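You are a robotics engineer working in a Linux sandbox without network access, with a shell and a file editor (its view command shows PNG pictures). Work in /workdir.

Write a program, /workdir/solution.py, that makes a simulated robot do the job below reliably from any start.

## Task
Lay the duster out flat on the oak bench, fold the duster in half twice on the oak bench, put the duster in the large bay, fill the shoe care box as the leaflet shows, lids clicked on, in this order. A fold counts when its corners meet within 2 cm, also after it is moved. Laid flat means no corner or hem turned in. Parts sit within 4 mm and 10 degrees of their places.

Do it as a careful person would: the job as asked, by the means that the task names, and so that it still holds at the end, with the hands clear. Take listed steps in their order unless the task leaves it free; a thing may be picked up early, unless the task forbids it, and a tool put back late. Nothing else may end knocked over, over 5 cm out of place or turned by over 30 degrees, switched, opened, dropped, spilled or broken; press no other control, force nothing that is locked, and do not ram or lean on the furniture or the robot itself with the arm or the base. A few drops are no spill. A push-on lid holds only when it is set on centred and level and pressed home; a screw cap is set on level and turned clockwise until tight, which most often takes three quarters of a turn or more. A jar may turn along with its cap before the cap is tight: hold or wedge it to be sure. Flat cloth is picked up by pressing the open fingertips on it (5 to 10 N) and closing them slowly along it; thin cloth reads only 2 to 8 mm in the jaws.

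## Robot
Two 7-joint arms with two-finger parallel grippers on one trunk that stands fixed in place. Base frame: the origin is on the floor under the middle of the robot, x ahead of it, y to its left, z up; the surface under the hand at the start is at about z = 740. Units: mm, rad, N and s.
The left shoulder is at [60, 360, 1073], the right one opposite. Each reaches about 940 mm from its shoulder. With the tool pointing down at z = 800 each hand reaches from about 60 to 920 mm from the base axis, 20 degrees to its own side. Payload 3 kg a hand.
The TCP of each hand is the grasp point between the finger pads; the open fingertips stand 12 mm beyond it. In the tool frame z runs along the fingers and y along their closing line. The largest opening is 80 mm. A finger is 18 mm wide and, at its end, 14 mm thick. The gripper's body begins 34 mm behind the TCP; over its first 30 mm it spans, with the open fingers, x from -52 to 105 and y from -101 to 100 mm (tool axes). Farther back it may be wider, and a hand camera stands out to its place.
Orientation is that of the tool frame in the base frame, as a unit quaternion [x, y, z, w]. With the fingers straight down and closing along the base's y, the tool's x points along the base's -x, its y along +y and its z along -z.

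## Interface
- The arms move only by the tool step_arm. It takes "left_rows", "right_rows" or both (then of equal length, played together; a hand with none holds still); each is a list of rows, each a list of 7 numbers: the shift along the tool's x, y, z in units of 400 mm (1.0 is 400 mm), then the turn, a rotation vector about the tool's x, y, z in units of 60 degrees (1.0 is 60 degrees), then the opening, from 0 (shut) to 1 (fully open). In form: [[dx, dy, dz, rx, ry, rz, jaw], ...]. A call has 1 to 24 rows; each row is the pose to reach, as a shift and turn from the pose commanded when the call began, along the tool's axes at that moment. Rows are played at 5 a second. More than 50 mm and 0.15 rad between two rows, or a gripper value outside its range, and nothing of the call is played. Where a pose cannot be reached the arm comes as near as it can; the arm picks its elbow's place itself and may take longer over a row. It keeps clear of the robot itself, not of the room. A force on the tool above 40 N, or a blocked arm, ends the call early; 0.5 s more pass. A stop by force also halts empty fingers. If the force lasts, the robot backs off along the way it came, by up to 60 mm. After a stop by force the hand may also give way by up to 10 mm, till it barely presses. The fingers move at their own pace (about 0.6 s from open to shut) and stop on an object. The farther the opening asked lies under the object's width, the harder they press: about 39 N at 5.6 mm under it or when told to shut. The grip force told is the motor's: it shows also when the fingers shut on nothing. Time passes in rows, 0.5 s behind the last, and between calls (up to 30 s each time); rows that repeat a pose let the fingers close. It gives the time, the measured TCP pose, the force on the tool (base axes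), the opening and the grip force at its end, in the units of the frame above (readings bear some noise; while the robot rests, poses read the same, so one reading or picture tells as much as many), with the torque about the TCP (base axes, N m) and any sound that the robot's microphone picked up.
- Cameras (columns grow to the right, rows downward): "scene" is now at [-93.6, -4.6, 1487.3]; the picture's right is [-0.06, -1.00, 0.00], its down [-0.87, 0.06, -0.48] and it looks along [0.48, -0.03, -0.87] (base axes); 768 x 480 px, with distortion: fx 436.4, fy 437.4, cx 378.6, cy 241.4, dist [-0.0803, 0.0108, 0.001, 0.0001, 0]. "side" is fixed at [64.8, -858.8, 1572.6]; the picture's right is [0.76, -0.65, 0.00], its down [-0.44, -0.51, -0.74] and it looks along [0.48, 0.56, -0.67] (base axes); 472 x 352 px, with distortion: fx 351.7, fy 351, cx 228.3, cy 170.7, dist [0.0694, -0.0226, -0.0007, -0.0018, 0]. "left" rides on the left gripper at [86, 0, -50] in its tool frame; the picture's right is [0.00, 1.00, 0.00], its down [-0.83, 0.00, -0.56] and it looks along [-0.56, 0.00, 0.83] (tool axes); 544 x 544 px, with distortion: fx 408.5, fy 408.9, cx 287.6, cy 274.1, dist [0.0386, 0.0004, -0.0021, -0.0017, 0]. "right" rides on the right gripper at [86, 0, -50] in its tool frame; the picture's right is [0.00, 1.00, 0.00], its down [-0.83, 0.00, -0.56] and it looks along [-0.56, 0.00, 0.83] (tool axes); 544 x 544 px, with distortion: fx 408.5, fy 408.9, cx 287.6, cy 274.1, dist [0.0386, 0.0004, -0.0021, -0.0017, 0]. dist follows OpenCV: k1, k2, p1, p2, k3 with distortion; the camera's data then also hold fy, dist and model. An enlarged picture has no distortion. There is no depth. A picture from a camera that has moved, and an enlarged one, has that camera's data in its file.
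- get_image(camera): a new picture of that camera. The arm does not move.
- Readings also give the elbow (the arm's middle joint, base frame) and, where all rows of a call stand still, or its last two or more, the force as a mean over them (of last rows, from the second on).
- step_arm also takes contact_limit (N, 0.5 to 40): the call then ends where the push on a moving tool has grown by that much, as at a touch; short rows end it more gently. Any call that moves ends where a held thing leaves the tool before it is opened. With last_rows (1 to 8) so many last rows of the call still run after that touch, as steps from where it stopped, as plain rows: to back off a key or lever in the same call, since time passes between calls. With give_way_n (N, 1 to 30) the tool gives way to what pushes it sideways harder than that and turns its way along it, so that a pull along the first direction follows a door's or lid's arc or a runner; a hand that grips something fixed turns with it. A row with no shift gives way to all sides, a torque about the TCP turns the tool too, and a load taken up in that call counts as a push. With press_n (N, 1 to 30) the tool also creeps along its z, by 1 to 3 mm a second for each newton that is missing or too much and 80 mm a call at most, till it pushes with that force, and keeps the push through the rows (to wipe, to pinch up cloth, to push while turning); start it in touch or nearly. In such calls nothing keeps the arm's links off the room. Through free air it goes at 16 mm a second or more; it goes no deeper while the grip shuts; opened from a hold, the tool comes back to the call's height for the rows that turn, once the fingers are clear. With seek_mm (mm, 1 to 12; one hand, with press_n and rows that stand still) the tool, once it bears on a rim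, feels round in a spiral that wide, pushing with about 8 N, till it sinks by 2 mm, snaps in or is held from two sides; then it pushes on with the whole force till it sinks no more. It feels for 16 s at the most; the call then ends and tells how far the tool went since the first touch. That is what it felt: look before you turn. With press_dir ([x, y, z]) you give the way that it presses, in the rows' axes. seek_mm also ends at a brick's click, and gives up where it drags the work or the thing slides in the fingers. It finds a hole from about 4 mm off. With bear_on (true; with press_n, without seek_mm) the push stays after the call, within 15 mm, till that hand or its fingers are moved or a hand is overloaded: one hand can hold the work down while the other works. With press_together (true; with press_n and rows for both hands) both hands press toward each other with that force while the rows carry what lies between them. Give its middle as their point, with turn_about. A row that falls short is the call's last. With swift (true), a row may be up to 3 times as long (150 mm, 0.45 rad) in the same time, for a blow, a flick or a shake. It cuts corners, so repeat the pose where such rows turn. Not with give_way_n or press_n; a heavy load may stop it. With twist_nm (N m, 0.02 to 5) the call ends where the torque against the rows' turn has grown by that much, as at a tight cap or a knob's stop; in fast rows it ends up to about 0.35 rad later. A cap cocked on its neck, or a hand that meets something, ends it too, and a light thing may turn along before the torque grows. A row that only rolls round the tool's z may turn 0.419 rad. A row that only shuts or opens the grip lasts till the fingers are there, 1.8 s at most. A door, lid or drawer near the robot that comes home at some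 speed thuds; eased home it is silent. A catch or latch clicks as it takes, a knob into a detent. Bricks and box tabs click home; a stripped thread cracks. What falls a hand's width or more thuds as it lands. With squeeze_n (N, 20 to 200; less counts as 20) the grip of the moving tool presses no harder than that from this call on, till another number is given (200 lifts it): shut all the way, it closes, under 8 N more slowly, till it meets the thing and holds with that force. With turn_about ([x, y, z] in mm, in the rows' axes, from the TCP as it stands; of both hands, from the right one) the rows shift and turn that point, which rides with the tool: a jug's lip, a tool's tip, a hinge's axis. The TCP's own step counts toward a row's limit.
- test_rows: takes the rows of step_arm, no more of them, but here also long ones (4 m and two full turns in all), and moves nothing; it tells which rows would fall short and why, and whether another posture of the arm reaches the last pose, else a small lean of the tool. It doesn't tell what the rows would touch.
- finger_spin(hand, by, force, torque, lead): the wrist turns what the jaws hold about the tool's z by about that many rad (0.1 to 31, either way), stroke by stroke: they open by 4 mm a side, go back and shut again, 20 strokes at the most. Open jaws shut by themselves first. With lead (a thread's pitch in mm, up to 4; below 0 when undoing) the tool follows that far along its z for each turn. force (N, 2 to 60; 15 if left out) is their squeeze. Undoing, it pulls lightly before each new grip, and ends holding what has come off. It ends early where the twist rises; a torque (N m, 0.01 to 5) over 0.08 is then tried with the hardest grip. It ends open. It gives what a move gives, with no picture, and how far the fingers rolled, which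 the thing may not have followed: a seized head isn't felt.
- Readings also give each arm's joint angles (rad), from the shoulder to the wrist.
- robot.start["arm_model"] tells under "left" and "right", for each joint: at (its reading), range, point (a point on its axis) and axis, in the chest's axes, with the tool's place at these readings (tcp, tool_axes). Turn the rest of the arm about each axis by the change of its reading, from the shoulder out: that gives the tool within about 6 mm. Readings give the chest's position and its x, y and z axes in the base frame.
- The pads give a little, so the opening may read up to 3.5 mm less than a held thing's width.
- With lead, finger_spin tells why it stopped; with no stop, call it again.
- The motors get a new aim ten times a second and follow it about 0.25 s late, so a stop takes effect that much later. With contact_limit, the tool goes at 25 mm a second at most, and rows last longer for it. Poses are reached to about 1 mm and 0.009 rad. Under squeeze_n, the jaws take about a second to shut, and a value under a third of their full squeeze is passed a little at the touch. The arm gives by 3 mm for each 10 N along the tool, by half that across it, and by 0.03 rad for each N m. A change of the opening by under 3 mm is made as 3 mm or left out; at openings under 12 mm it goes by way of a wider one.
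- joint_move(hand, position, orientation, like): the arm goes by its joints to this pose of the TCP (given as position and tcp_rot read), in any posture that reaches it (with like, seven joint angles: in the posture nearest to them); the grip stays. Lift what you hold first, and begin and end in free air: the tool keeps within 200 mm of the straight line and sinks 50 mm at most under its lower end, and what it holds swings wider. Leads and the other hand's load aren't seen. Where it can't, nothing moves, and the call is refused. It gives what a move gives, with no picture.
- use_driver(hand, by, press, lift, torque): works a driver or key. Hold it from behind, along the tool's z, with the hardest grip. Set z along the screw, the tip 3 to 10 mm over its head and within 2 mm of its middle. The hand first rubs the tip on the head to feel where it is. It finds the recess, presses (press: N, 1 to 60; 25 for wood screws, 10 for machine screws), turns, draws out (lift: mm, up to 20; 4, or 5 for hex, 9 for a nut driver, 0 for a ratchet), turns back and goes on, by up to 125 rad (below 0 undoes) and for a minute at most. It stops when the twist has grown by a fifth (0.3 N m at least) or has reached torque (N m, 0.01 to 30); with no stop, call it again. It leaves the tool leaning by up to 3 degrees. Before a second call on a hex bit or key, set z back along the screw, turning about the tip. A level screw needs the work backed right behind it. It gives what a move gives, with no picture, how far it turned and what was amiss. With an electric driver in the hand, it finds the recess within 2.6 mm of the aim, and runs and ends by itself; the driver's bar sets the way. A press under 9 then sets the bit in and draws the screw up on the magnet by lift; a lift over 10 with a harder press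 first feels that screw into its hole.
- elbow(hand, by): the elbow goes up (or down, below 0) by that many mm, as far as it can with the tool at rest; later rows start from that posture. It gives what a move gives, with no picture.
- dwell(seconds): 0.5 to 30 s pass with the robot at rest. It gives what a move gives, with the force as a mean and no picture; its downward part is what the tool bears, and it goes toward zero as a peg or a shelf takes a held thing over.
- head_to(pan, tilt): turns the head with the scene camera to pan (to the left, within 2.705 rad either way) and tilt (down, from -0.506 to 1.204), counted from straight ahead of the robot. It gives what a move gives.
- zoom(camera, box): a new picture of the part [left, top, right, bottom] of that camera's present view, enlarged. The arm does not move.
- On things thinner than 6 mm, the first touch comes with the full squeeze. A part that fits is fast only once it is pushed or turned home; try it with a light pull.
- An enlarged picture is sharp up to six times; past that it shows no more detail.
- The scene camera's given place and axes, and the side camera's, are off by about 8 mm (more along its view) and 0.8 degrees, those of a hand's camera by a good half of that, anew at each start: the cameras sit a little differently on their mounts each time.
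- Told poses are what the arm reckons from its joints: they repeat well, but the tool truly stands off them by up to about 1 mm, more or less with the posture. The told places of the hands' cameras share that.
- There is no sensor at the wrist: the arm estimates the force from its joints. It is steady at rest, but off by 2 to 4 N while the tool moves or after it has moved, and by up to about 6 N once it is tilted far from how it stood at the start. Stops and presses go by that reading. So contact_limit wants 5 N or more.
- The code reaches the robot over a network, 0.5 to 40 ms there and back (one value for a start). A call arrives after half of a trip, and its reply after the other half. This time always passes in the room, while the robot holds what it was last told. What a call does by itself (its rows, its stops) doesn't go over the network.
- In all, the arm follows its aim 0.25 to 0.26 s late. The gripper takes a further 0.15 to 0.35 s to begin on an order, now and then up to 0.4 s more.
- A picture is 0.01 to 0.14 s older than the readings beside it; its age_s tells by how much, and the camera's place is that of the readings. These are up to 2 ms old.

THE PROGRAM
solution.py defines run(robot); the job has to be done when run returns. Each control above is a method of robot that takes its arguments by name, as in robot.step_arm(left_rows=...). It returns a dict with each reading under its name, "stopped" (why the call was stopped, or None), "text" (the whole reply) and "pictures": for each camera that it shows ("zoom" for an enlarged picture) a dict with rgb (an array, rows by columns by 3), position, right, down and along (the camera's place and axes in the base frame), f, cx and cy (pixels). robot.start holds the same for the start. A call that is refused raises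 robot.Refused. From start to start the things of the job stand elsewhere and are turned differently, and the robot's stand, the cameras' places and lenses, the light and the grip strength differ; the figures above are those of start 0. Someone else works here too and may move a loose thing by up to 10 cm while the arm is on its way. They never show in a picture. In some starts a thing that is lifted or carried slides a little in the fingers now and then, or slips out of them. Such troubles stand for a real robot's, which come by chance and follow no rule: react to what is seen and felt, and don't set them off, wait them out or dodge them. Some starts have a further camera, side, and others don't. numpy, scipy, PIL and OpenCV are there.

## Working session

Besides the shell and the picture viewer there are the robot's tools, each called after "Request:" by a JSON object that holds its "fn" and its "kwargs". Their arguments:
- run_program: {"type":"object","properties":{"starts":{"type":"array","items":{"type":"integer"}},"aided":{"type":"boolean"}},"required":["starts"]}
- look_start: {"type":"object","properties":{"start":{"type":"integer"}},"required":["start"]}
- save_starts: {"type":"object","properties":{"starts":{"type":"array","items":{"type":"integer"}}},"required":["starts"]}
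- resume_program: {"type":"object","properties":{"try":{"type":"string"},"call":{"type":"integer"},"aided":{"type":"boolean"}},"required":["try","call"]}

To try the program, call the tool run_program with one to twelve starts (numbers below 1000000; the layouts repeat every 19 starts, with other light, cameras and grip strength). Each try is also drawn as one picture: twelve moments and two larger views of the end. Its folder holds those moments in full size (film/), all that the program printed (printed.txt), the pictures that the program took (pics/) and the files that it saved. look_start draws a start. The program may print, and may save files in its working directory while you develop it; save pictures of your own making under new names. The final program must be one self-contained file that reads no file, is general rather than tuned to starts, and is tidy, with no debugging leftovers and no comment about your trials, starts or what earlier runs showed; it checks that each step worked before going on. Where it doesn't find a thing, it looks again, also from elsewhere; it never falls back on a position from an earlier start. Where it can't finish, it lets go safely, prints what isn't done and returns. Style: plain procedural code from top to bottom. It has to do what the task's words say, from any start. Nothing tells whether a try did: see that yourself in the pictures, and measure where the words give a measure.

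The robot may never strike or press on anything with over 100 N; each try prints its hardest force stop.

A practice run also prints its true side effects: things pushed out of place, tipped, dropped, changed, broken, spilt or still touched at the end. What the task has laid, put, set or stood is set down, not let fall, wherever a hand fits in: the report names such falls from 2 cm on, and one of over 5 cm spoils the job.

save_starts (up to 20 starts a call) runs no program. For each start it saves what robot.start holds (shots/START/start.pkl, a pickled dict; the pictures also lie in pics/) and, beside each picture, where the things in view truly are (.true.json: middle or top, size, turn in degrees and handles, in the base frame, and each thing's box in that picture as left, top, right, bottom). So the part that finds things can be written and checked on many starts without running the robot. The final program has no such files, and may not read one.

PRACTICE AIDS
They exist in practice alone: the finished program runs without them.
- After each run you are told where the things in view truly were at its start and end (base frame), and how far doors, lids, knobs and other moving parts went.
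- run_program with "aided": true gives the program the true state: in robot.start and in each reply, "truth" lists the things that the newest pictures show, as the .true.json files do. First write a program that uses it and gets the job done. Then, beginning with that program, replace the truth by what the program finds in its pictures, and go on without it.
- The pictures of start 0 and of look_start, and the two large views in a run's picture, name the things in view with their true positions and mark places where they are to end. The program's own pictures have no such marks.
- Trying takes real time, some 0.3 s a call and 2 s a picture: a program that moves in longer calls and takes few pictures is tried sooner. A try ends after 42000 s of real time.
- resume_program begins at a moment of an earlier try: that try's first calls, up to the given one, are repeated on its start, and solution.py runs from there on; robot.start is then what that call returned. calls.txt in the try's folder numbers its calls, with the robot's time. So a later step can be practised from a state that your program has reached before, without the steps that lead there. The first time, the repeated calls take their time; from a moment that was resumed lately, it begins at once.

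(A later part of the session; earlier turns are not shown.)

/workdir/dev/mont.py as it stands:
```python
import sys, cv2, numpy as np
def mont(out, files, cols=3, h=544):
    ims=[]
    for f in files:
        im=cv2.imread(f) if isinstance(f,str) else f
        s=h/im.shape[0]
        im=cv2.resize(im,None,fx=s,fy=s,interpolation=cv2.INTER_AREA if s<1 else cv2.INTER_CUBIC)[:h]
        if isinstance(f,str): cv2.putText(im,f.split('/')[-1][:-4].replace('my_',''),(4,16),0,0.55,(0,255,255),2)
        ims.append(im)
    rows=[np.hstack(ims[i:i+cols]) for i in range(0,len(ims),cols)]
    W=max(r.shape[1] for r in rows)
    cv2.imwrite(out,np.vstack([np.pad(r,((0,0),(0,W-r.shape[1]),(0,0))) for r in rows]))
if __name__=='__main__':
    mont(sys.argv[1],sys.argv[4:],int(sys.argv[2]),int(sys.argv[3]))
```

Request:
{"fn": "run_program", "kwargs": {"starts": [0,4,5,6,13,17], "aided": true}}

```text
start 0: the program ran to its end; ended at 82 s after 59 calls; force stops 0; side effects: none; picture: runs/007_start0/film.png
truly, at the start (base frame, mm): duster middle [439.0, -38.0, 758.0], its own corners [[504.0, -127.0, 757.0], [449.0, -74.0, 741.0], [364.0, -21.0, 741.0], [402.0, -136.0, 746.0]], 27% lying open; oak bench top [645.0, -62.0, 740.0], turned -90.0 degrees; large bay top [488.0, -406.0, 748.0], turned -96.0 degrees; shoe care box middle [550.0, -412.0, 758.0], turned -96.0 degrees; polish tin middle [471.0, 247.0, 755.0], turned -94.0 degrees; polish tin middle [482.0, 397.0, 755.0], turned -94.0 degrees; polish tin middle [476.0, 322.0, 755.0], turned -94.0 degrees; polish dauber middle [692.0, 326.0, 790.0], turned -94.0 degrees; polish dauber middle [697.0, 386.0, 790.0], turned -94.0 degrees; shining brush middle [631.0, 270.0, 763.0], turned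 -94.0 degrees; polish lid middle [561.0, 316.0, 750.0], turned -94.0 degrees; polish lid middle [555.0, 241.0, 750.0], turned -94.0 degrees; polish lid middle [567.0, 390.0, 750.0], turned -94.0 degrees; polish tray middle [576.0, 315.0, 756.0], turned -94.0 degrees; shoe care leaflet middle [775.0, -62.0, 873.0], turned -90.0 degrees
truly, at the end (base frame, mm): duster middle [464.0, -104.0, 750.0], its own corners [[468.0, -169.0, 750.0], [483.0, -138.0, 741.0], [527.0, -53.0, 765.0], [433.0, -180.0, 766.0]], 22% lying open; oak bench top [645.0, -62.0, 740.0], turned -90.0 degrees; large bay top [488.0, -406.0, 748.0], turned -96.0 degrees; shoe care box middle [550.0, -412.0, 758.0], turned -96.0 degrees; polish tin middle [471.0, 247.0, 755.0], turned -94.0 degrees; polish tin middle [482.0, 397.0, 755.0], turned -94.0 degrees; polish tin middle [476.0, 322.0, 755.0], turned -94.0 degrees; polish dauber middle [692.0, 326.0, 790.0], turned -94.0 degrees; polish dauber middle [697.0, 386.0, 790.0], turned -94.0 degrees; shining brush middle [631.0, 270.0, 763.0], turned -94.0 degrees; polish lid middle [561.0, 316.0, 750.0], turned -94.0 degrees; polish lid middle [555.0, 241.0, 750.0], turned -94.0 degrees; polish lid middle [567.0, 390.0, 750.0], turned -94.0 degrees; shoe care leaflet middle [775.0, -62.0, 873.0], turned -90.0 degrees; polish tray middle [576.0, 315.0, 756.0], turned -94.0 degrees; yellow t-shirt middle [742.0, 549.0, 772.0], its own corners (two of the hem, then the upper outer ends) [[821.0, 553.0, 741.0], [749.0, 545.0, 741.0], [693.0, 648.0, 741.0], [796.0, 472.0, 741.0]], the middle of its top edge [658.0, 572.0, 745.0], 20% lying open

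start 4: the program ran to its end; ended at 90 s after 59 calls; force stops 0; side effects: none; picture: runs/007_start4/film.png
truly, at the start (base frame, mm): duster middle [489.0, 12.0, 758.0], its own corners [[554.0, -77.0, 757.0], [499.0, -24.0, 741.0], [414.0, 29.0, 741.0], [452.0, -86.0, 746.0]], 27% lying open; oak bench top [695.0, -12.0, 740.0], turned -90.0 degrees; large bay top [537.0, -342.0, 748.0], turned -97.0 degrees; shoe care box middle [599.0, -350.0, 758.0], turned -97.0 degrees; polish tin middle [510.0, 244.0, 755.0], turned -90.0 degrees; polish tin middle [510.0, 394.0, 755.0], turned -90.0 degrees; polish tin middle [510.0, 319.0, 755.0], turned -90.0 degrees; polish dauber middle [725.0, 339.0, 790.0], turned -90.0 degrees; polish dauber middle [725.0, 399.0, 790.0], turned -90.0 degrees; shining brush middle [668.0, 279.0, 763.0], turned -90.0 degrees; polish lid middle [595.0, 319.0, 750.0], turned -90.0 degrees; polish lid middle [595.0, 244.0, 750.0], turned -90.0 degrees; polish lid middle [595.0, 394.0, 750.0], turned -90.0 degrees; polish tray middle [610.0, 319.0, 756.0], turned -90.0 degrees; shoe care leaflet middle [825.0, -12.0, 873.0], turned -90.0 degrees
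truly, at the end (base frame, mm): duster middle [528.0, -42.0, 750.0], its own corners [[605.0, -117.0, 756.0], [555.0, -92.0, 741.0], [576.0, 38.0, 743.0], [508.0, -22.0, 749.0]], 27% lying open; oak bench top [695.0, -12.0, 740.0], turned -90.0 degrees; large bay top [537.0, -342.0, 748.0], turned -97.0 degrees; shoe care box middle [599.0, -350.0, 758.0], turned -97.0 degrees; polish tin middle [510.0, 244.0, 755.0], turned -90.0 degrees; polish tin middle [510.0, 394.0, 755.0], turned -90.0 degrees; polish tin middle [510.0, 319.0, 755.0], turned -90.0 degrees; polish dauber middle [725.0, 339.0, 790.0], turned -90.0 degrees; polish dauber middle [725.0, 399.0, 790.0], turned -90.0 degrees; shining brush middle [668.0, 279.0, 763.0], turned -90.0 degrees; polish lid middle [595.0, 319.0, 750.0], turned -90.0 degrees; polish lid middle [595.0, 244.0, 750.0], turned -90.0 degrees; polish lid middle [595.0, 394.0, 750.0], turned -90.0 degrees; shoe care leaflet middle [825.0, -12.0, 873.0], turned -90.0 degrees; polish tray middle [610.0, 319.0, 756.0], turned -90.0 degrees

start 5: the program ran to its end; ended at 91 s after 59 calls; force stops 0; side effects: none; picture: runs/007_start5/film.png
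truly, at the start (base frame, mm): duster middle [489.0, 62.0, 758.0], its own corners [[554.0, -27.0, 757.0], [499.0, 26.0, 741.0], [414.0, 79.0, 741.0], [452.0, -36.0, 746.0]], 27% lying open; oak bench top [695.0, 38.0, 740.0], turned -90.0 degrees; large bay top [540.0, -303.0, 748.0], turned -97.0 degrees; shoe care box middle [602.0, -311.0, 758.0], turned -97.0 degrees; polish tin middle [507.0, 316.0, 755.0], turned -95.0 degrees; polish tin middle [520.0, 466.0, 755.0], turned -95.0 degrees; polish tin middle [513.0, 391.0, 755.0], turned -95.0 degrees; polish dauber middle [729.0, 392.0, 790.0], turned -95.0 degrees; polish dauber middle [734.0, 452.0, 790.0], turned -95.0 degrees; shining brush middle [667.0, 338.0, 763.0], turned -95.0 degrees; polish lid middle [598.0, 384.0, 750.0], turned -95.0 degrees; polish lid middle [591.0, 309.0, 750.0], turned -95.0 degrees; polish lid middle [605.0, 458.0, 750.0], turned -95.0 degrees; polish tray middle [613.0, 382.0, 756.0], turned -95.0 degrees; shoe care leaflet middle [825.0, 38.0, 873.0], turned -90.0 degrees
truly, at the end (base frame, mm): duster middle [497.0, 29.0, 751.0], its own corners [[542.0, 14.0, 768.0], [508.0, 1.0, 741.0], [556.0, 136.0, 743.0], [453.0, -76.0, 747.0]], 26% lying open; oak bench top [695.0, 38.0, 740.0], turned -90.0 degrees; large bay top [540.0, -303.0, 748.0], turned -97.0 degrees; shoe care box middle [602.0, -311.0, 758.0], turned -97.0 degrees; polish tin middle [507.0, 316.0, 755.0], turned -95.0 degrees; polish tin middle [520.0, 466.0, 755.0], turned -95.0 degrees; polish tin middle [513.0, 391.0, 755.0], turned -95.0 degrees; polish dauber middle [729.0, 392.0, 790.0], turned -95.0 degrees; polish dauber middle [734.0, 452.0, 790.0], turned -95.0 degrees; shining brush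 middle [667.0, 338.0, 763.0], turned -95.0 degrees; polish lid middle [598.0, 384.0, 750.0], turned -95.0 degrees; polish lid middle [591.0, 309.0, 750.0], turned -95.0 degrees; polish lid middle [605.0, 458.0, 750.0], turned -95.0 degrees; shoe care leaflet middle [825.0, 38.0, 873.0], turned -90.0 degrees; polish tray middle [613.0, 382.0, 756.0], turned -95.0 degrees

start 6: the program ran to its end; ended at 89 s after 59 calls; force stops 0; side effects: none; picture: runs/007_start6/film.png
truly, at the start (base frame, mm): duster middle [439.0, 12.0, 758.0], its own corners [[504.0, -77.0, 757.0], [449.0, -24.0, 741.0], [364.0, 29.0, 741.0], [402.0, -86.0, 746.0]], 27% lying open; oak bench top [645.0, -12.0, 740.0], turned -90.0 degrees; large bay top [481.0, -314.0, 748.0], turned -121.0 degrees; shoe care box middle [535.0, -346.0, 758.0], turned -121.0 degrees; polish tin middle [474.0, 269.0, 755.0], turned -90.0 degrees; polish tin middle [473.0, 419.0, 755.0], turned -90.0 degrees; polish tin middle [473.0, 344.0, 755.0], turned -90.0 degrees; polish dauber middle [688.0, 366.0, 790.0], turned -90.0 degrees; polish dauber middle [688.0, 426.0, 790.0], turned -90.0 degrees; shining brush middle [632.0, 305.0, 763.0], turned -90.0 degrees; polish lid middle [558.0, 344.0, 750.0], turned -90.0 degrees; polish lid middle [559.0, 269.0, 750.0], turned -90.0 degrees; polish lid middle [558.0, 419.0, 750.0], turned -90.0 degrees; polish tray middle [573.0, 345.0, 756.0], turned -90.0 degrees; shoe care leaflet middle [775.0, -12.0, 873.0], turned -90.0 degrees
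truly, at the end (base frame, mm): duster middle [394.0, -66.0, 751.0], its own corners [[384.0, -139.0, 771.0], [436.0, -107.0, 742.0], [521.0, 18.0, 741.0], [329.0, -109.0, 743.0]], 41% lying open; oak bench top [645.0, -12.0, 740.0], turned -90.0 degrees; large bay top [481.0, -314.0, 748.0], turned -121.0 degrees; shoe care box middle [535.0, -346.0, 758.0], turned -121.0 degrees; polish tin middle [474.0, 269.0, 755.0], turned -90.0 degrees; polish tin middle [473.0, 419.0, 755.0], turned -90.0 degrees; polish tin middle [473.0, 344.0, 755.0], turned -90.0 degrees; polish dauber middle [688.0, 366.0, 790.0], turned -90.0 degrees; polish dauber middle [688.0, 426.0, 790.0], turned -90.0 degrees; shining brush middle [632.0, 305.0, 763.0], turned -90.0 degrees; polish lid middle [558.0, 344.0, 750.0], turned -90.0 degrees; polish lid middle [559.0, 269.0, 750.0], turned -90.0 degrees; polish lid middle [558.0, 419.0, 750.0], turned -90.0 degrees; shoe care leaflet middle [775.0, -12.0, 873.0], turned -90.0 degrees; polish tray middle [573.0, 345.0, 756.0], turned -90.0 degrees

start 13: the program ran to its end; ended at 93 s after 59 calls; force stops 0; side effects: none; picture: runs/007_start13/film.png
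truly, at the start (base frame, mm): duster middle [489.0, -38.0, 758.0], its own corners [[554.0, -127.0, 757.0], [499.0, -74.0, 741.0], [414.0, -21.0, 741.0], [452.0, -136.0, 746.0]], 27% lying open; oak bench top [695.0, -62.0, 740.0], turned -90.0 degrees; large bay top [545.0, -414.0, 748.0], turned -86.0 degrees; shoe care box middle [607.0, -409.0, 758.0], turned -86.0 degrees; polish tin middle [508.0, 211.0, 755.0], turned -93.0 degrees; polish tin middle [515.0, 360.0, 755.0], turned -93.0 degrees; polish tin middle [511.0, 285.0, 755.0], turned -93.0 degrees; polish dauber middle [727.0, 296.0, 790.0], turned -93.0 degrees; polish dauber middle [730.0, 356.0, 790.0], turned -93.0 degrees; shining brush middle [667.0, 238.0, 763.0], turned -93.0 degrees; polish lid middle [596.0, 282.0, 750.0], turned -93.0 degrees; polish lid middle [593.0, 207.0, 750.0], turned -93.0 degrees; polish lid middle [600.0, 357.0, 750.0], turned -93.0 degrees; polish tray middle [611.0, 281.0, 756.0], turned -93.0 degrees; shoe care leaflet middle [825.0, -62.0, 873.0], turned -90.0 degrees
truly, at the end (base frame, mm): duster middle [528.0, -115.0, 752.0], its own corners [[547.0, -166.0, 753.0], [566.0, -154.0, 741.0], [471.0, -34.0, 741.0], [487.0, -93.0, 778.0]], 22% lying open; oak bench top [695.0, -62.0, 740.0], turned -90.0 degrees; large bay top [545.0, -414.0, 748.0], turned -86.0 degrees; shoe care box middle [607.0, -409.0, 758.0], turned -86.0 degrees; polish tin middle [508.0, 211.0, 755.0], turned -93.0 degrees; polish tin middle [515.0, 360.0, 755.0], turned -93.0 degrees; polish tin middle [511.0, 285.0, 755.0], turned -93.0 degrees; polish dauber middle [727.0, 296.0, 790.0], turned -93.0 degrees; polish dauber middle [730.0, 356.0, 790.0], turned -93.0 degrees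; shining brush middle [667.0, 238.0, 763.0], turned -93.0 degrees; polish lid middle [596.0, 282.0, 750.0], turned -93.0 degrees; polish lid middle [593.0, 207.0, 750.0], turned -93.0 degrees; polish lid middle [600.0, 357.0, 750.0], turned -93.0 degrees; shoe care leaflet middle [825.0, -62.0, 873.0], turned -90.0 degrees; polish tray middle [611.0, 281.0, 756.0], turned -93.0 degrees

start 17: the program ran to its end; ended at 88 s after 59 calls; force stops 0; side effects: none; picture: runs/007_start17/film.png
truly, at the start (base frame, mm): duster middle [489.0, 12.0, 758.0], its own corners [[554.0, -77.0, 757.0], [499.0, -24.0, 741.0], [414.0, 29.0, 741.0], [452.0, -86.0, 746.0]], 27% lying open; oak bench top [695.0, -12.0, 740.0], turned -90.0 degrees; large bay top [531.0, -337.0, 748.0], turned -99.0 degrees; shoe care box middle [593.0, -347.0, 758.0], turned -99.0 degrees; polish tin middle [540.0, 257.0, 755.0], turned -82.0 degrees; polish tin middle [518.0, 406.0, 755.0], turned -82.0 degrees; polish tin middle [529.0, 331.0, 755.0], turned -82.0 degrees; polish dauber middle [739.0, 382.0, 790.0], turned -82.0 degrees; polish dauber middle [730.0, 442.0, 790.0], turned -82.0 degrees; shining brush middle [691.0, 315.0, 763.0], turned -82.0 degrees; polish lid middle [613.0, 344.0, 750.0], turned -82.0 degrees; polish lid middle [624.0, 269.0, 750.0], turned -82.0 degrees; polish lid middle [602.0, 418.0, 750.0], turned -82.0 degrees; polish tray middle [628.0, 346.0, 756.0], turned -82.0 degrees; shoe care leaflet middle [825.0, -12.0, 873.0], turned -90.0 degrees
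truly, at the end (base frame, mm): duster middle [424.0, -69.0, 755.0], its own corners [[329.0, -69.0, 741.0], [459.0, -119.0, 742.0], [428.0, 20.0, 741.0], [346.0, -70.0, 746.0]], 25% lying open; oak bench top [695.0, -12.0, 740.0], turned -90.0 degrees; large bay top [531.0, -337.0, 748.0], turned -99.0 degrees; shoe care box middle [593.0, -347.0, 758.0], turned -99.0 degrees; polish tin middle [540.0, 257.0, 755.0], turned -82.0 degrees; polish tin middle [518.0, 406.0, 755.0], turned -82.0 degrees; polish tin middle [529.0, 331.0, 755.0], turned -82.0 degrees; polish dauber middle [739.0, 382.0, 790.0], turned -82.0 degrees; polish dauber middle [730.0, 442.0, 790.0], turned -82.0 degrees; shining brush middle [691.0, 315.0, 763.0], turned -82.0 degrees; polish lid middle [613.0, 344.0, 750.0], turned -82.0 degrees; polish lid middle [624.0, 269.0, 750.0], turned -82.0 degrees; polish lid middle [602.0, 418.0, 750.0], turned -82.0 degrees; shoe care leaflet middle [825.0, -12.0, 873.0], turned -90.0 degrees; polish tray middle [628.0, 346.0, 756.0], turned -82.0 degrees
```

```bash
cd /workdir; for s in 0 4 5 6 13 17; do echo == $s; grep -v resync runs/007_start$s/log.txt | grep -E "^(p6|f1|f2|ERR|  NOTE|t=)" | sed 's/\.0//g' | cut -c1-200; grep pinch runs/007_start$s/log.txt | sed 's/.*open=\([0-9.]*\).*/\1/' | tr '\n' ' '; echo; done; python3 dev/mont.py tmp/a.png 5 230 $(for s in 0 4 5 6 13 17; do echo runs/007_start$s/my_{p4,p6,f1,f2,f4}.png; done)
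```

```text
== 0
  NOTE 26 ["stopped in row 3 (left hand): the force on the tool changed by as much as was asked; the commanded pose now lies on the row's line, as far along as the tool got"]
t=26 left pos=[574.8, 87.1, 1061.2] F=[1.2, -2.1, 0.7] open=2 grip=39 stop=stopped in row 3 (left hand): the force on the tool changed by as much as was asked; the commanded pose now lies on the row's
p6 t 37.9 real 380 [[251, -161, 759], [477, -150, 742], [561, 93, 747], [266, 95, 741]] 0.89 773
f1 t 54.6 real 502 [[478, -141, 758], [476, -147, 741], [593, 91, 743], [560, 83, 745]] 0.42 761
f2 t 59 real 538 [[461, -149, 753], [482, -143, 741], [594, 93, 746], [553, 92, 744]] 0.42 764
ERR1 [-41.  -1.  -2.] [-21.  -6.  12.]
ERR2 [-35. -11.  16.] [44. 85. 24.] [-15. -31.   9.] [ -94. -127.    1.]
2.0 2.0 2.3 2.0 6.1 
== 4
  NOTE 28 ["stopped in row 3 (left hand): the force on the tool changed by as much as was asked; the commanded pose now lies on the row's line, as far along as the tool got"]
t=28 left pos=[624.8, 135.1, 1060.7] F=[-0.2, -3.4, -1.7] open=1.9 grip=41 stop=stopped in row 3 (left hand): the force on the tool changed by as much as was asked; the commanded pose now lies on the 
p6 t 39.8 real 376 [[326, -93, 751], [548, -89, 741], [614, 163, 741], [317, 148, 741]] 0.9 760
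f1 t 57.8 real 493 [[548, -83, 759], [554, -90, 741], [613, 169, 741], [613, 159, 750]] 0.45 766
f2 t 65 real 546 [[591, -102, 784], [555, -90, 741], [612, 167, 741], [624, 150, 756]] 0.47 784
ERR1 [ 12. -17.  15.] [ 36. -12.  43.]
ERR2 [-97.  95.  -7.] [ 21. 130.   2.] [ 50. -25.  15.] [-68. -60.   6.]
1.9 1.9 1.9 1.9 2.4 
== 5
  NOTE 26.7 ["stopped in row 4 (right hand): the force on the tool changed by as much as was asked; the commanded pose now lies on the row's line, as far along as the tool got"]
t=26.7 left pos=[624.7, 188.2, 1060.6] F=[-0.2, -2.1, -1.2] open=1.9 grip=44.9 stop=stopped in row 4 (right hand): the force on the tool changed by as much as was asked; the commanded pose now lies on
p6 t 39.2 real 392 [[296, -62, 745], [516, -5, 741], [612, 196, 747], [317, 204, 741]] 0.85 768
  NOTE 58.5 ['stopped in row 18 (left hand): the held thing left the tool; the commanded pose is now the measured one']
f1 t 58.5 real 523 [[514, -18, 755], [504, -12, 741], [616, 199, 744], [614, 191, 745]] 0.44 771
f2 t 64.5 real 561 [[534, 2, 773], [504, -11, 741], [616, 199, 744], [613, 191, 745]] 0.44 773
ERR1 [-3. -8.  1.] [30. 13. 32.]
ERR2 [-89. -90. -21.] [ 48. 135.   2.] [34. 13. 27.] [-103. -212.    4.]
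1.9 1.8 1.4 1.7 3.1 
== 6
  NOTE 25.4 ["stopped in row 3 (right hand): the force on the tool changed by as much as was asked; the commanded pose now lies on the row's line, as far along as the tool got"]
t=25.4 left pos=[575.2, 136.7, 1058.6] F=[2.1, -4.6, -0.3] open=1.9 grip=34.3 stop=stopped in row 3 (right hand): the force on the tool changed by as much as was asked; the commanded pose now lies on 
p6 t 37.7 real 387 [[302, -119, 777], [405, -127, 742], [544, 80, 747], [264, 144, 741]] 0.73 777
f1 t 58.3 real 533 [[419, -122, 763], [433, -115, 740], [527, 74, 748], [240, 62, 741]] 0.59 787
f2 t 68 real 647 [[415, -122, 771], [438, -108, 741], [526, 88, 748], [236, 62, 741]] 0.64 776
ERR1 [-290.  -26.   -7.] [-23. -14.  30.]
ERR2 [-55.  30. -28.] [ 85. 125.  -1.] [-52. -32.  29.] [-192. -127.    2.]
1.9 2.2 0.0 3.4 1.8 
== 13
  NOTE 28.1 ["stopped in row 3 (left hand): the force on the tool changed by as much as was asked; the commanded pose now lies on the row's line, as far along as the tool got"]
t=28.1 left pos=[624, 88.1, 1058] F=[-0.2, -3.4, 1.2] open=1.9 grip=43 stop=stopped in row 3 (left hand): the force on the tool changed by as much as was asked; the commanded pose now lies on the row'
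p6 t 42.3 real 405 [[314, -159, 752], [573, -158, 741], [613, 112, 741], [320, 89, 741]] 0.92 767
f1 t 62.9 real 566 [[562, -159, 759], [565, -163, 740], [617, 111, 741], [599, 73, 749]] 0.41 760
f2 t 67.2 real 603 [[549, -168, 750], [572, -168, 741], [614, 105, 741], [589, 66, 746]] 0.41 764
ERR1 [-25. -39.   5.] [-23.   0.   9.]
ERR2 [-60.  73.  25.] [-95. 120.   0.] [-19. -12.  12.] [ 16. -59.  37.]
1.9 1.6 2.8 2.2 2.5 
== 17
  NOTE 27.9 ["stopped in row 3 (right hand): the force on the tool changed by as much as was asked; the commanded pose now lies on the row's line, as far along as the tool got"]
t=27.9 left pos=[625.6, 134.4, 1057.5] F=[-0.2, -1.5, 0.1] open=1.8 grip=41.6 stop=stopped in row 3 (right hand): the force on the tool changed by as much as was asked; the commanded pose now lies on 
p6 t 41.2 real 389 [[357, -121, 766], [459, -140, 741], [592, 78, 747], [318, 147, 741]] 0.69 774
f1 t 60.5 real 523 [[360, -82, 741], [448, -132, 740], [575, 56, 741], [587, 76, 752]] 0.36 776
f2 t 66.1 real 563 [[348, -72, 741], [448, -132, 742], [573, 59, 742], [575, 103, 741]] 0.39 781
ERR1 [ 2. 44. -1.] [-100.   60.   -1.]
ERR2 [17. -1.  5.] [-31. 139.  -1.] [-130.   50.   -1.] [-82. -90.   5.]
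1.8 2.2 8.6 1.8 1.8 
```

View /workdir/tmp/a.png

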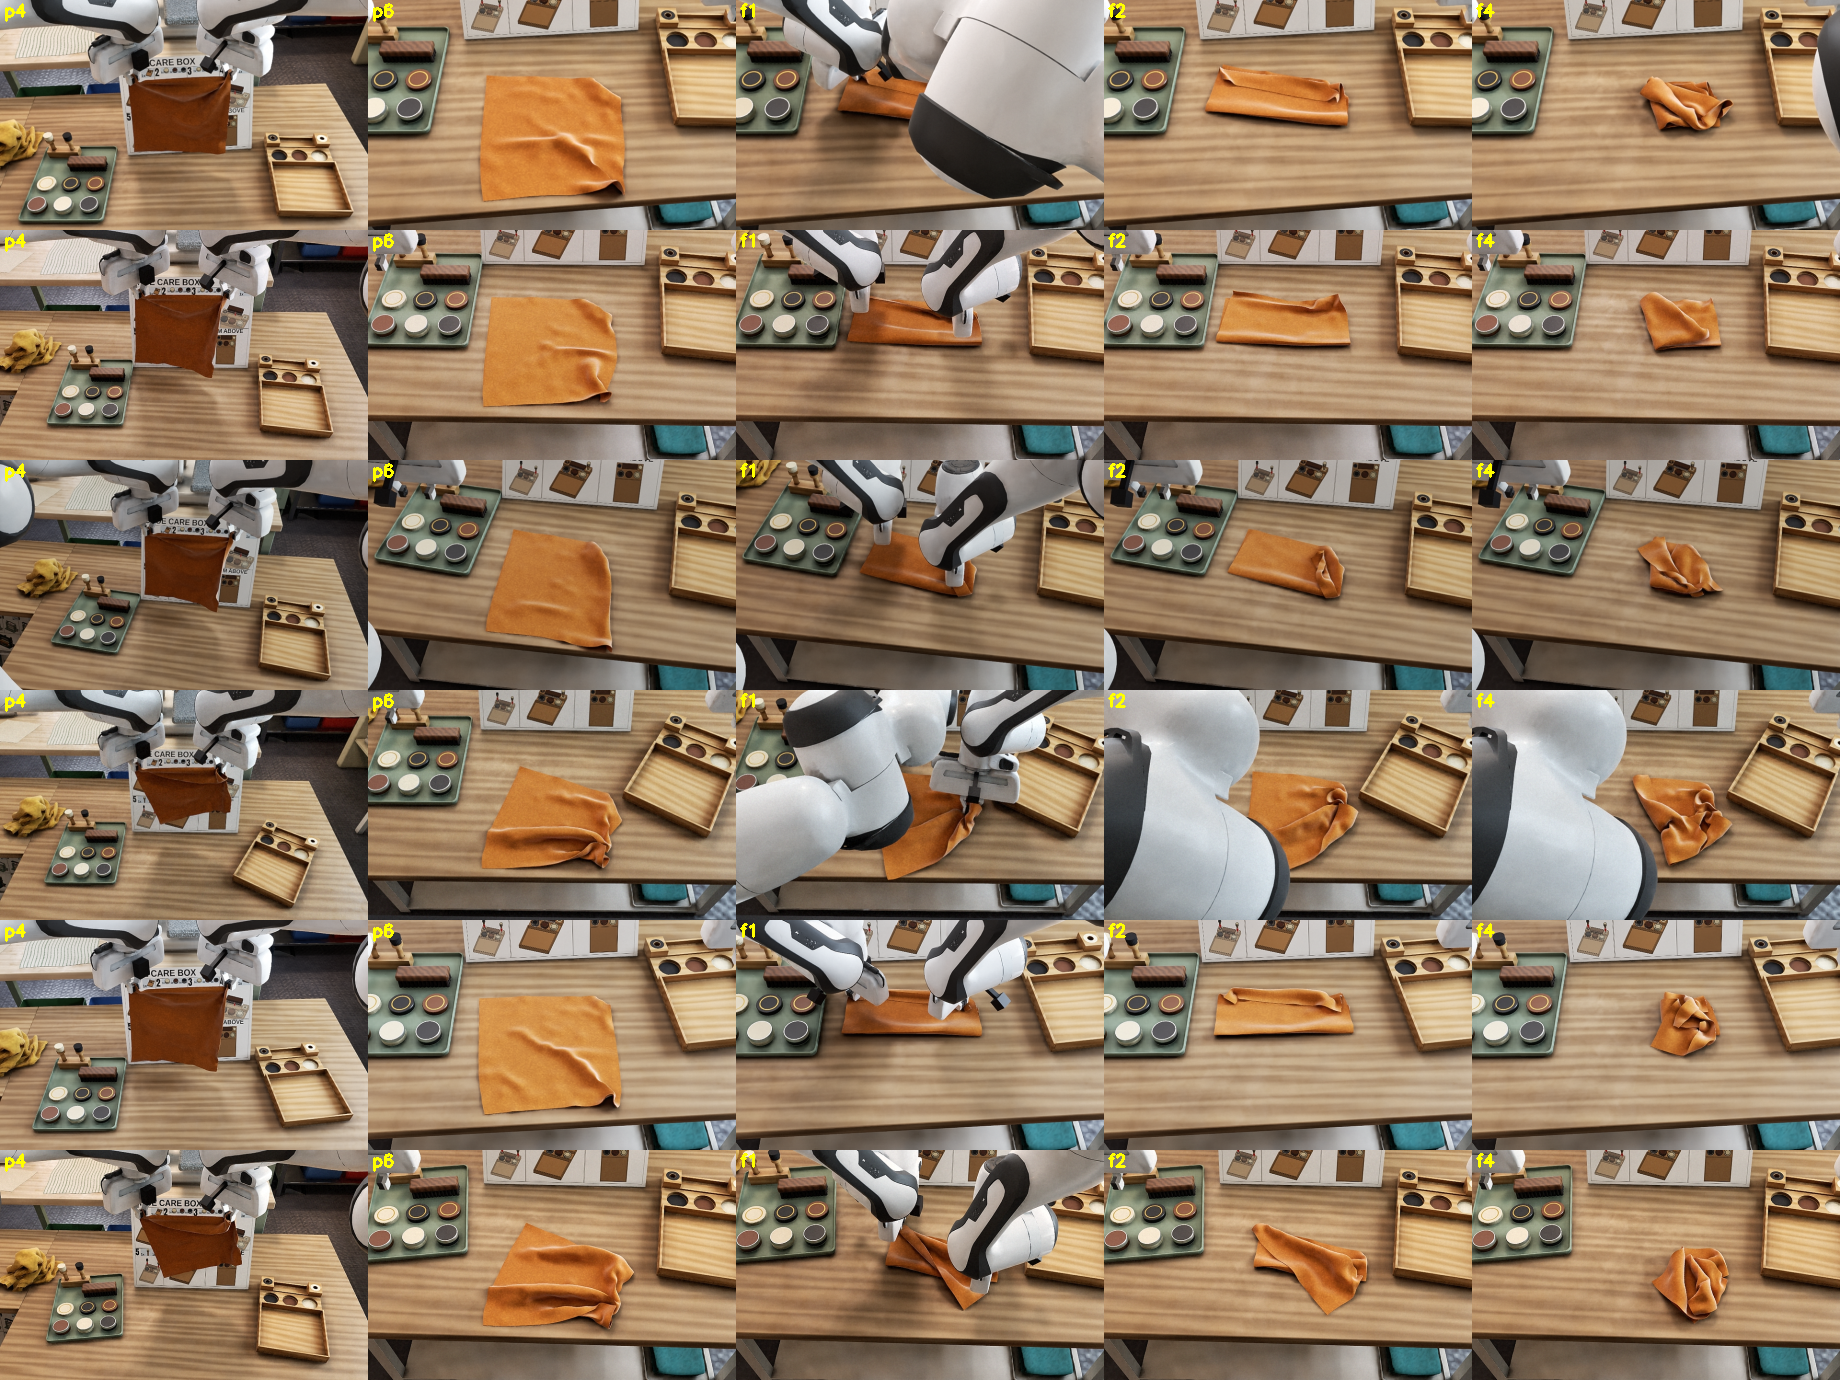

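```bash
cd /workdir
python3 dev/mont.py tmp/a.png 6 300 $(for n in h0 h2 h6 h7; do for s in 0 4 5 6 13 17; do echo runs/007_start$s/my_$n.png; done; done)
```

```text
(no output)
```

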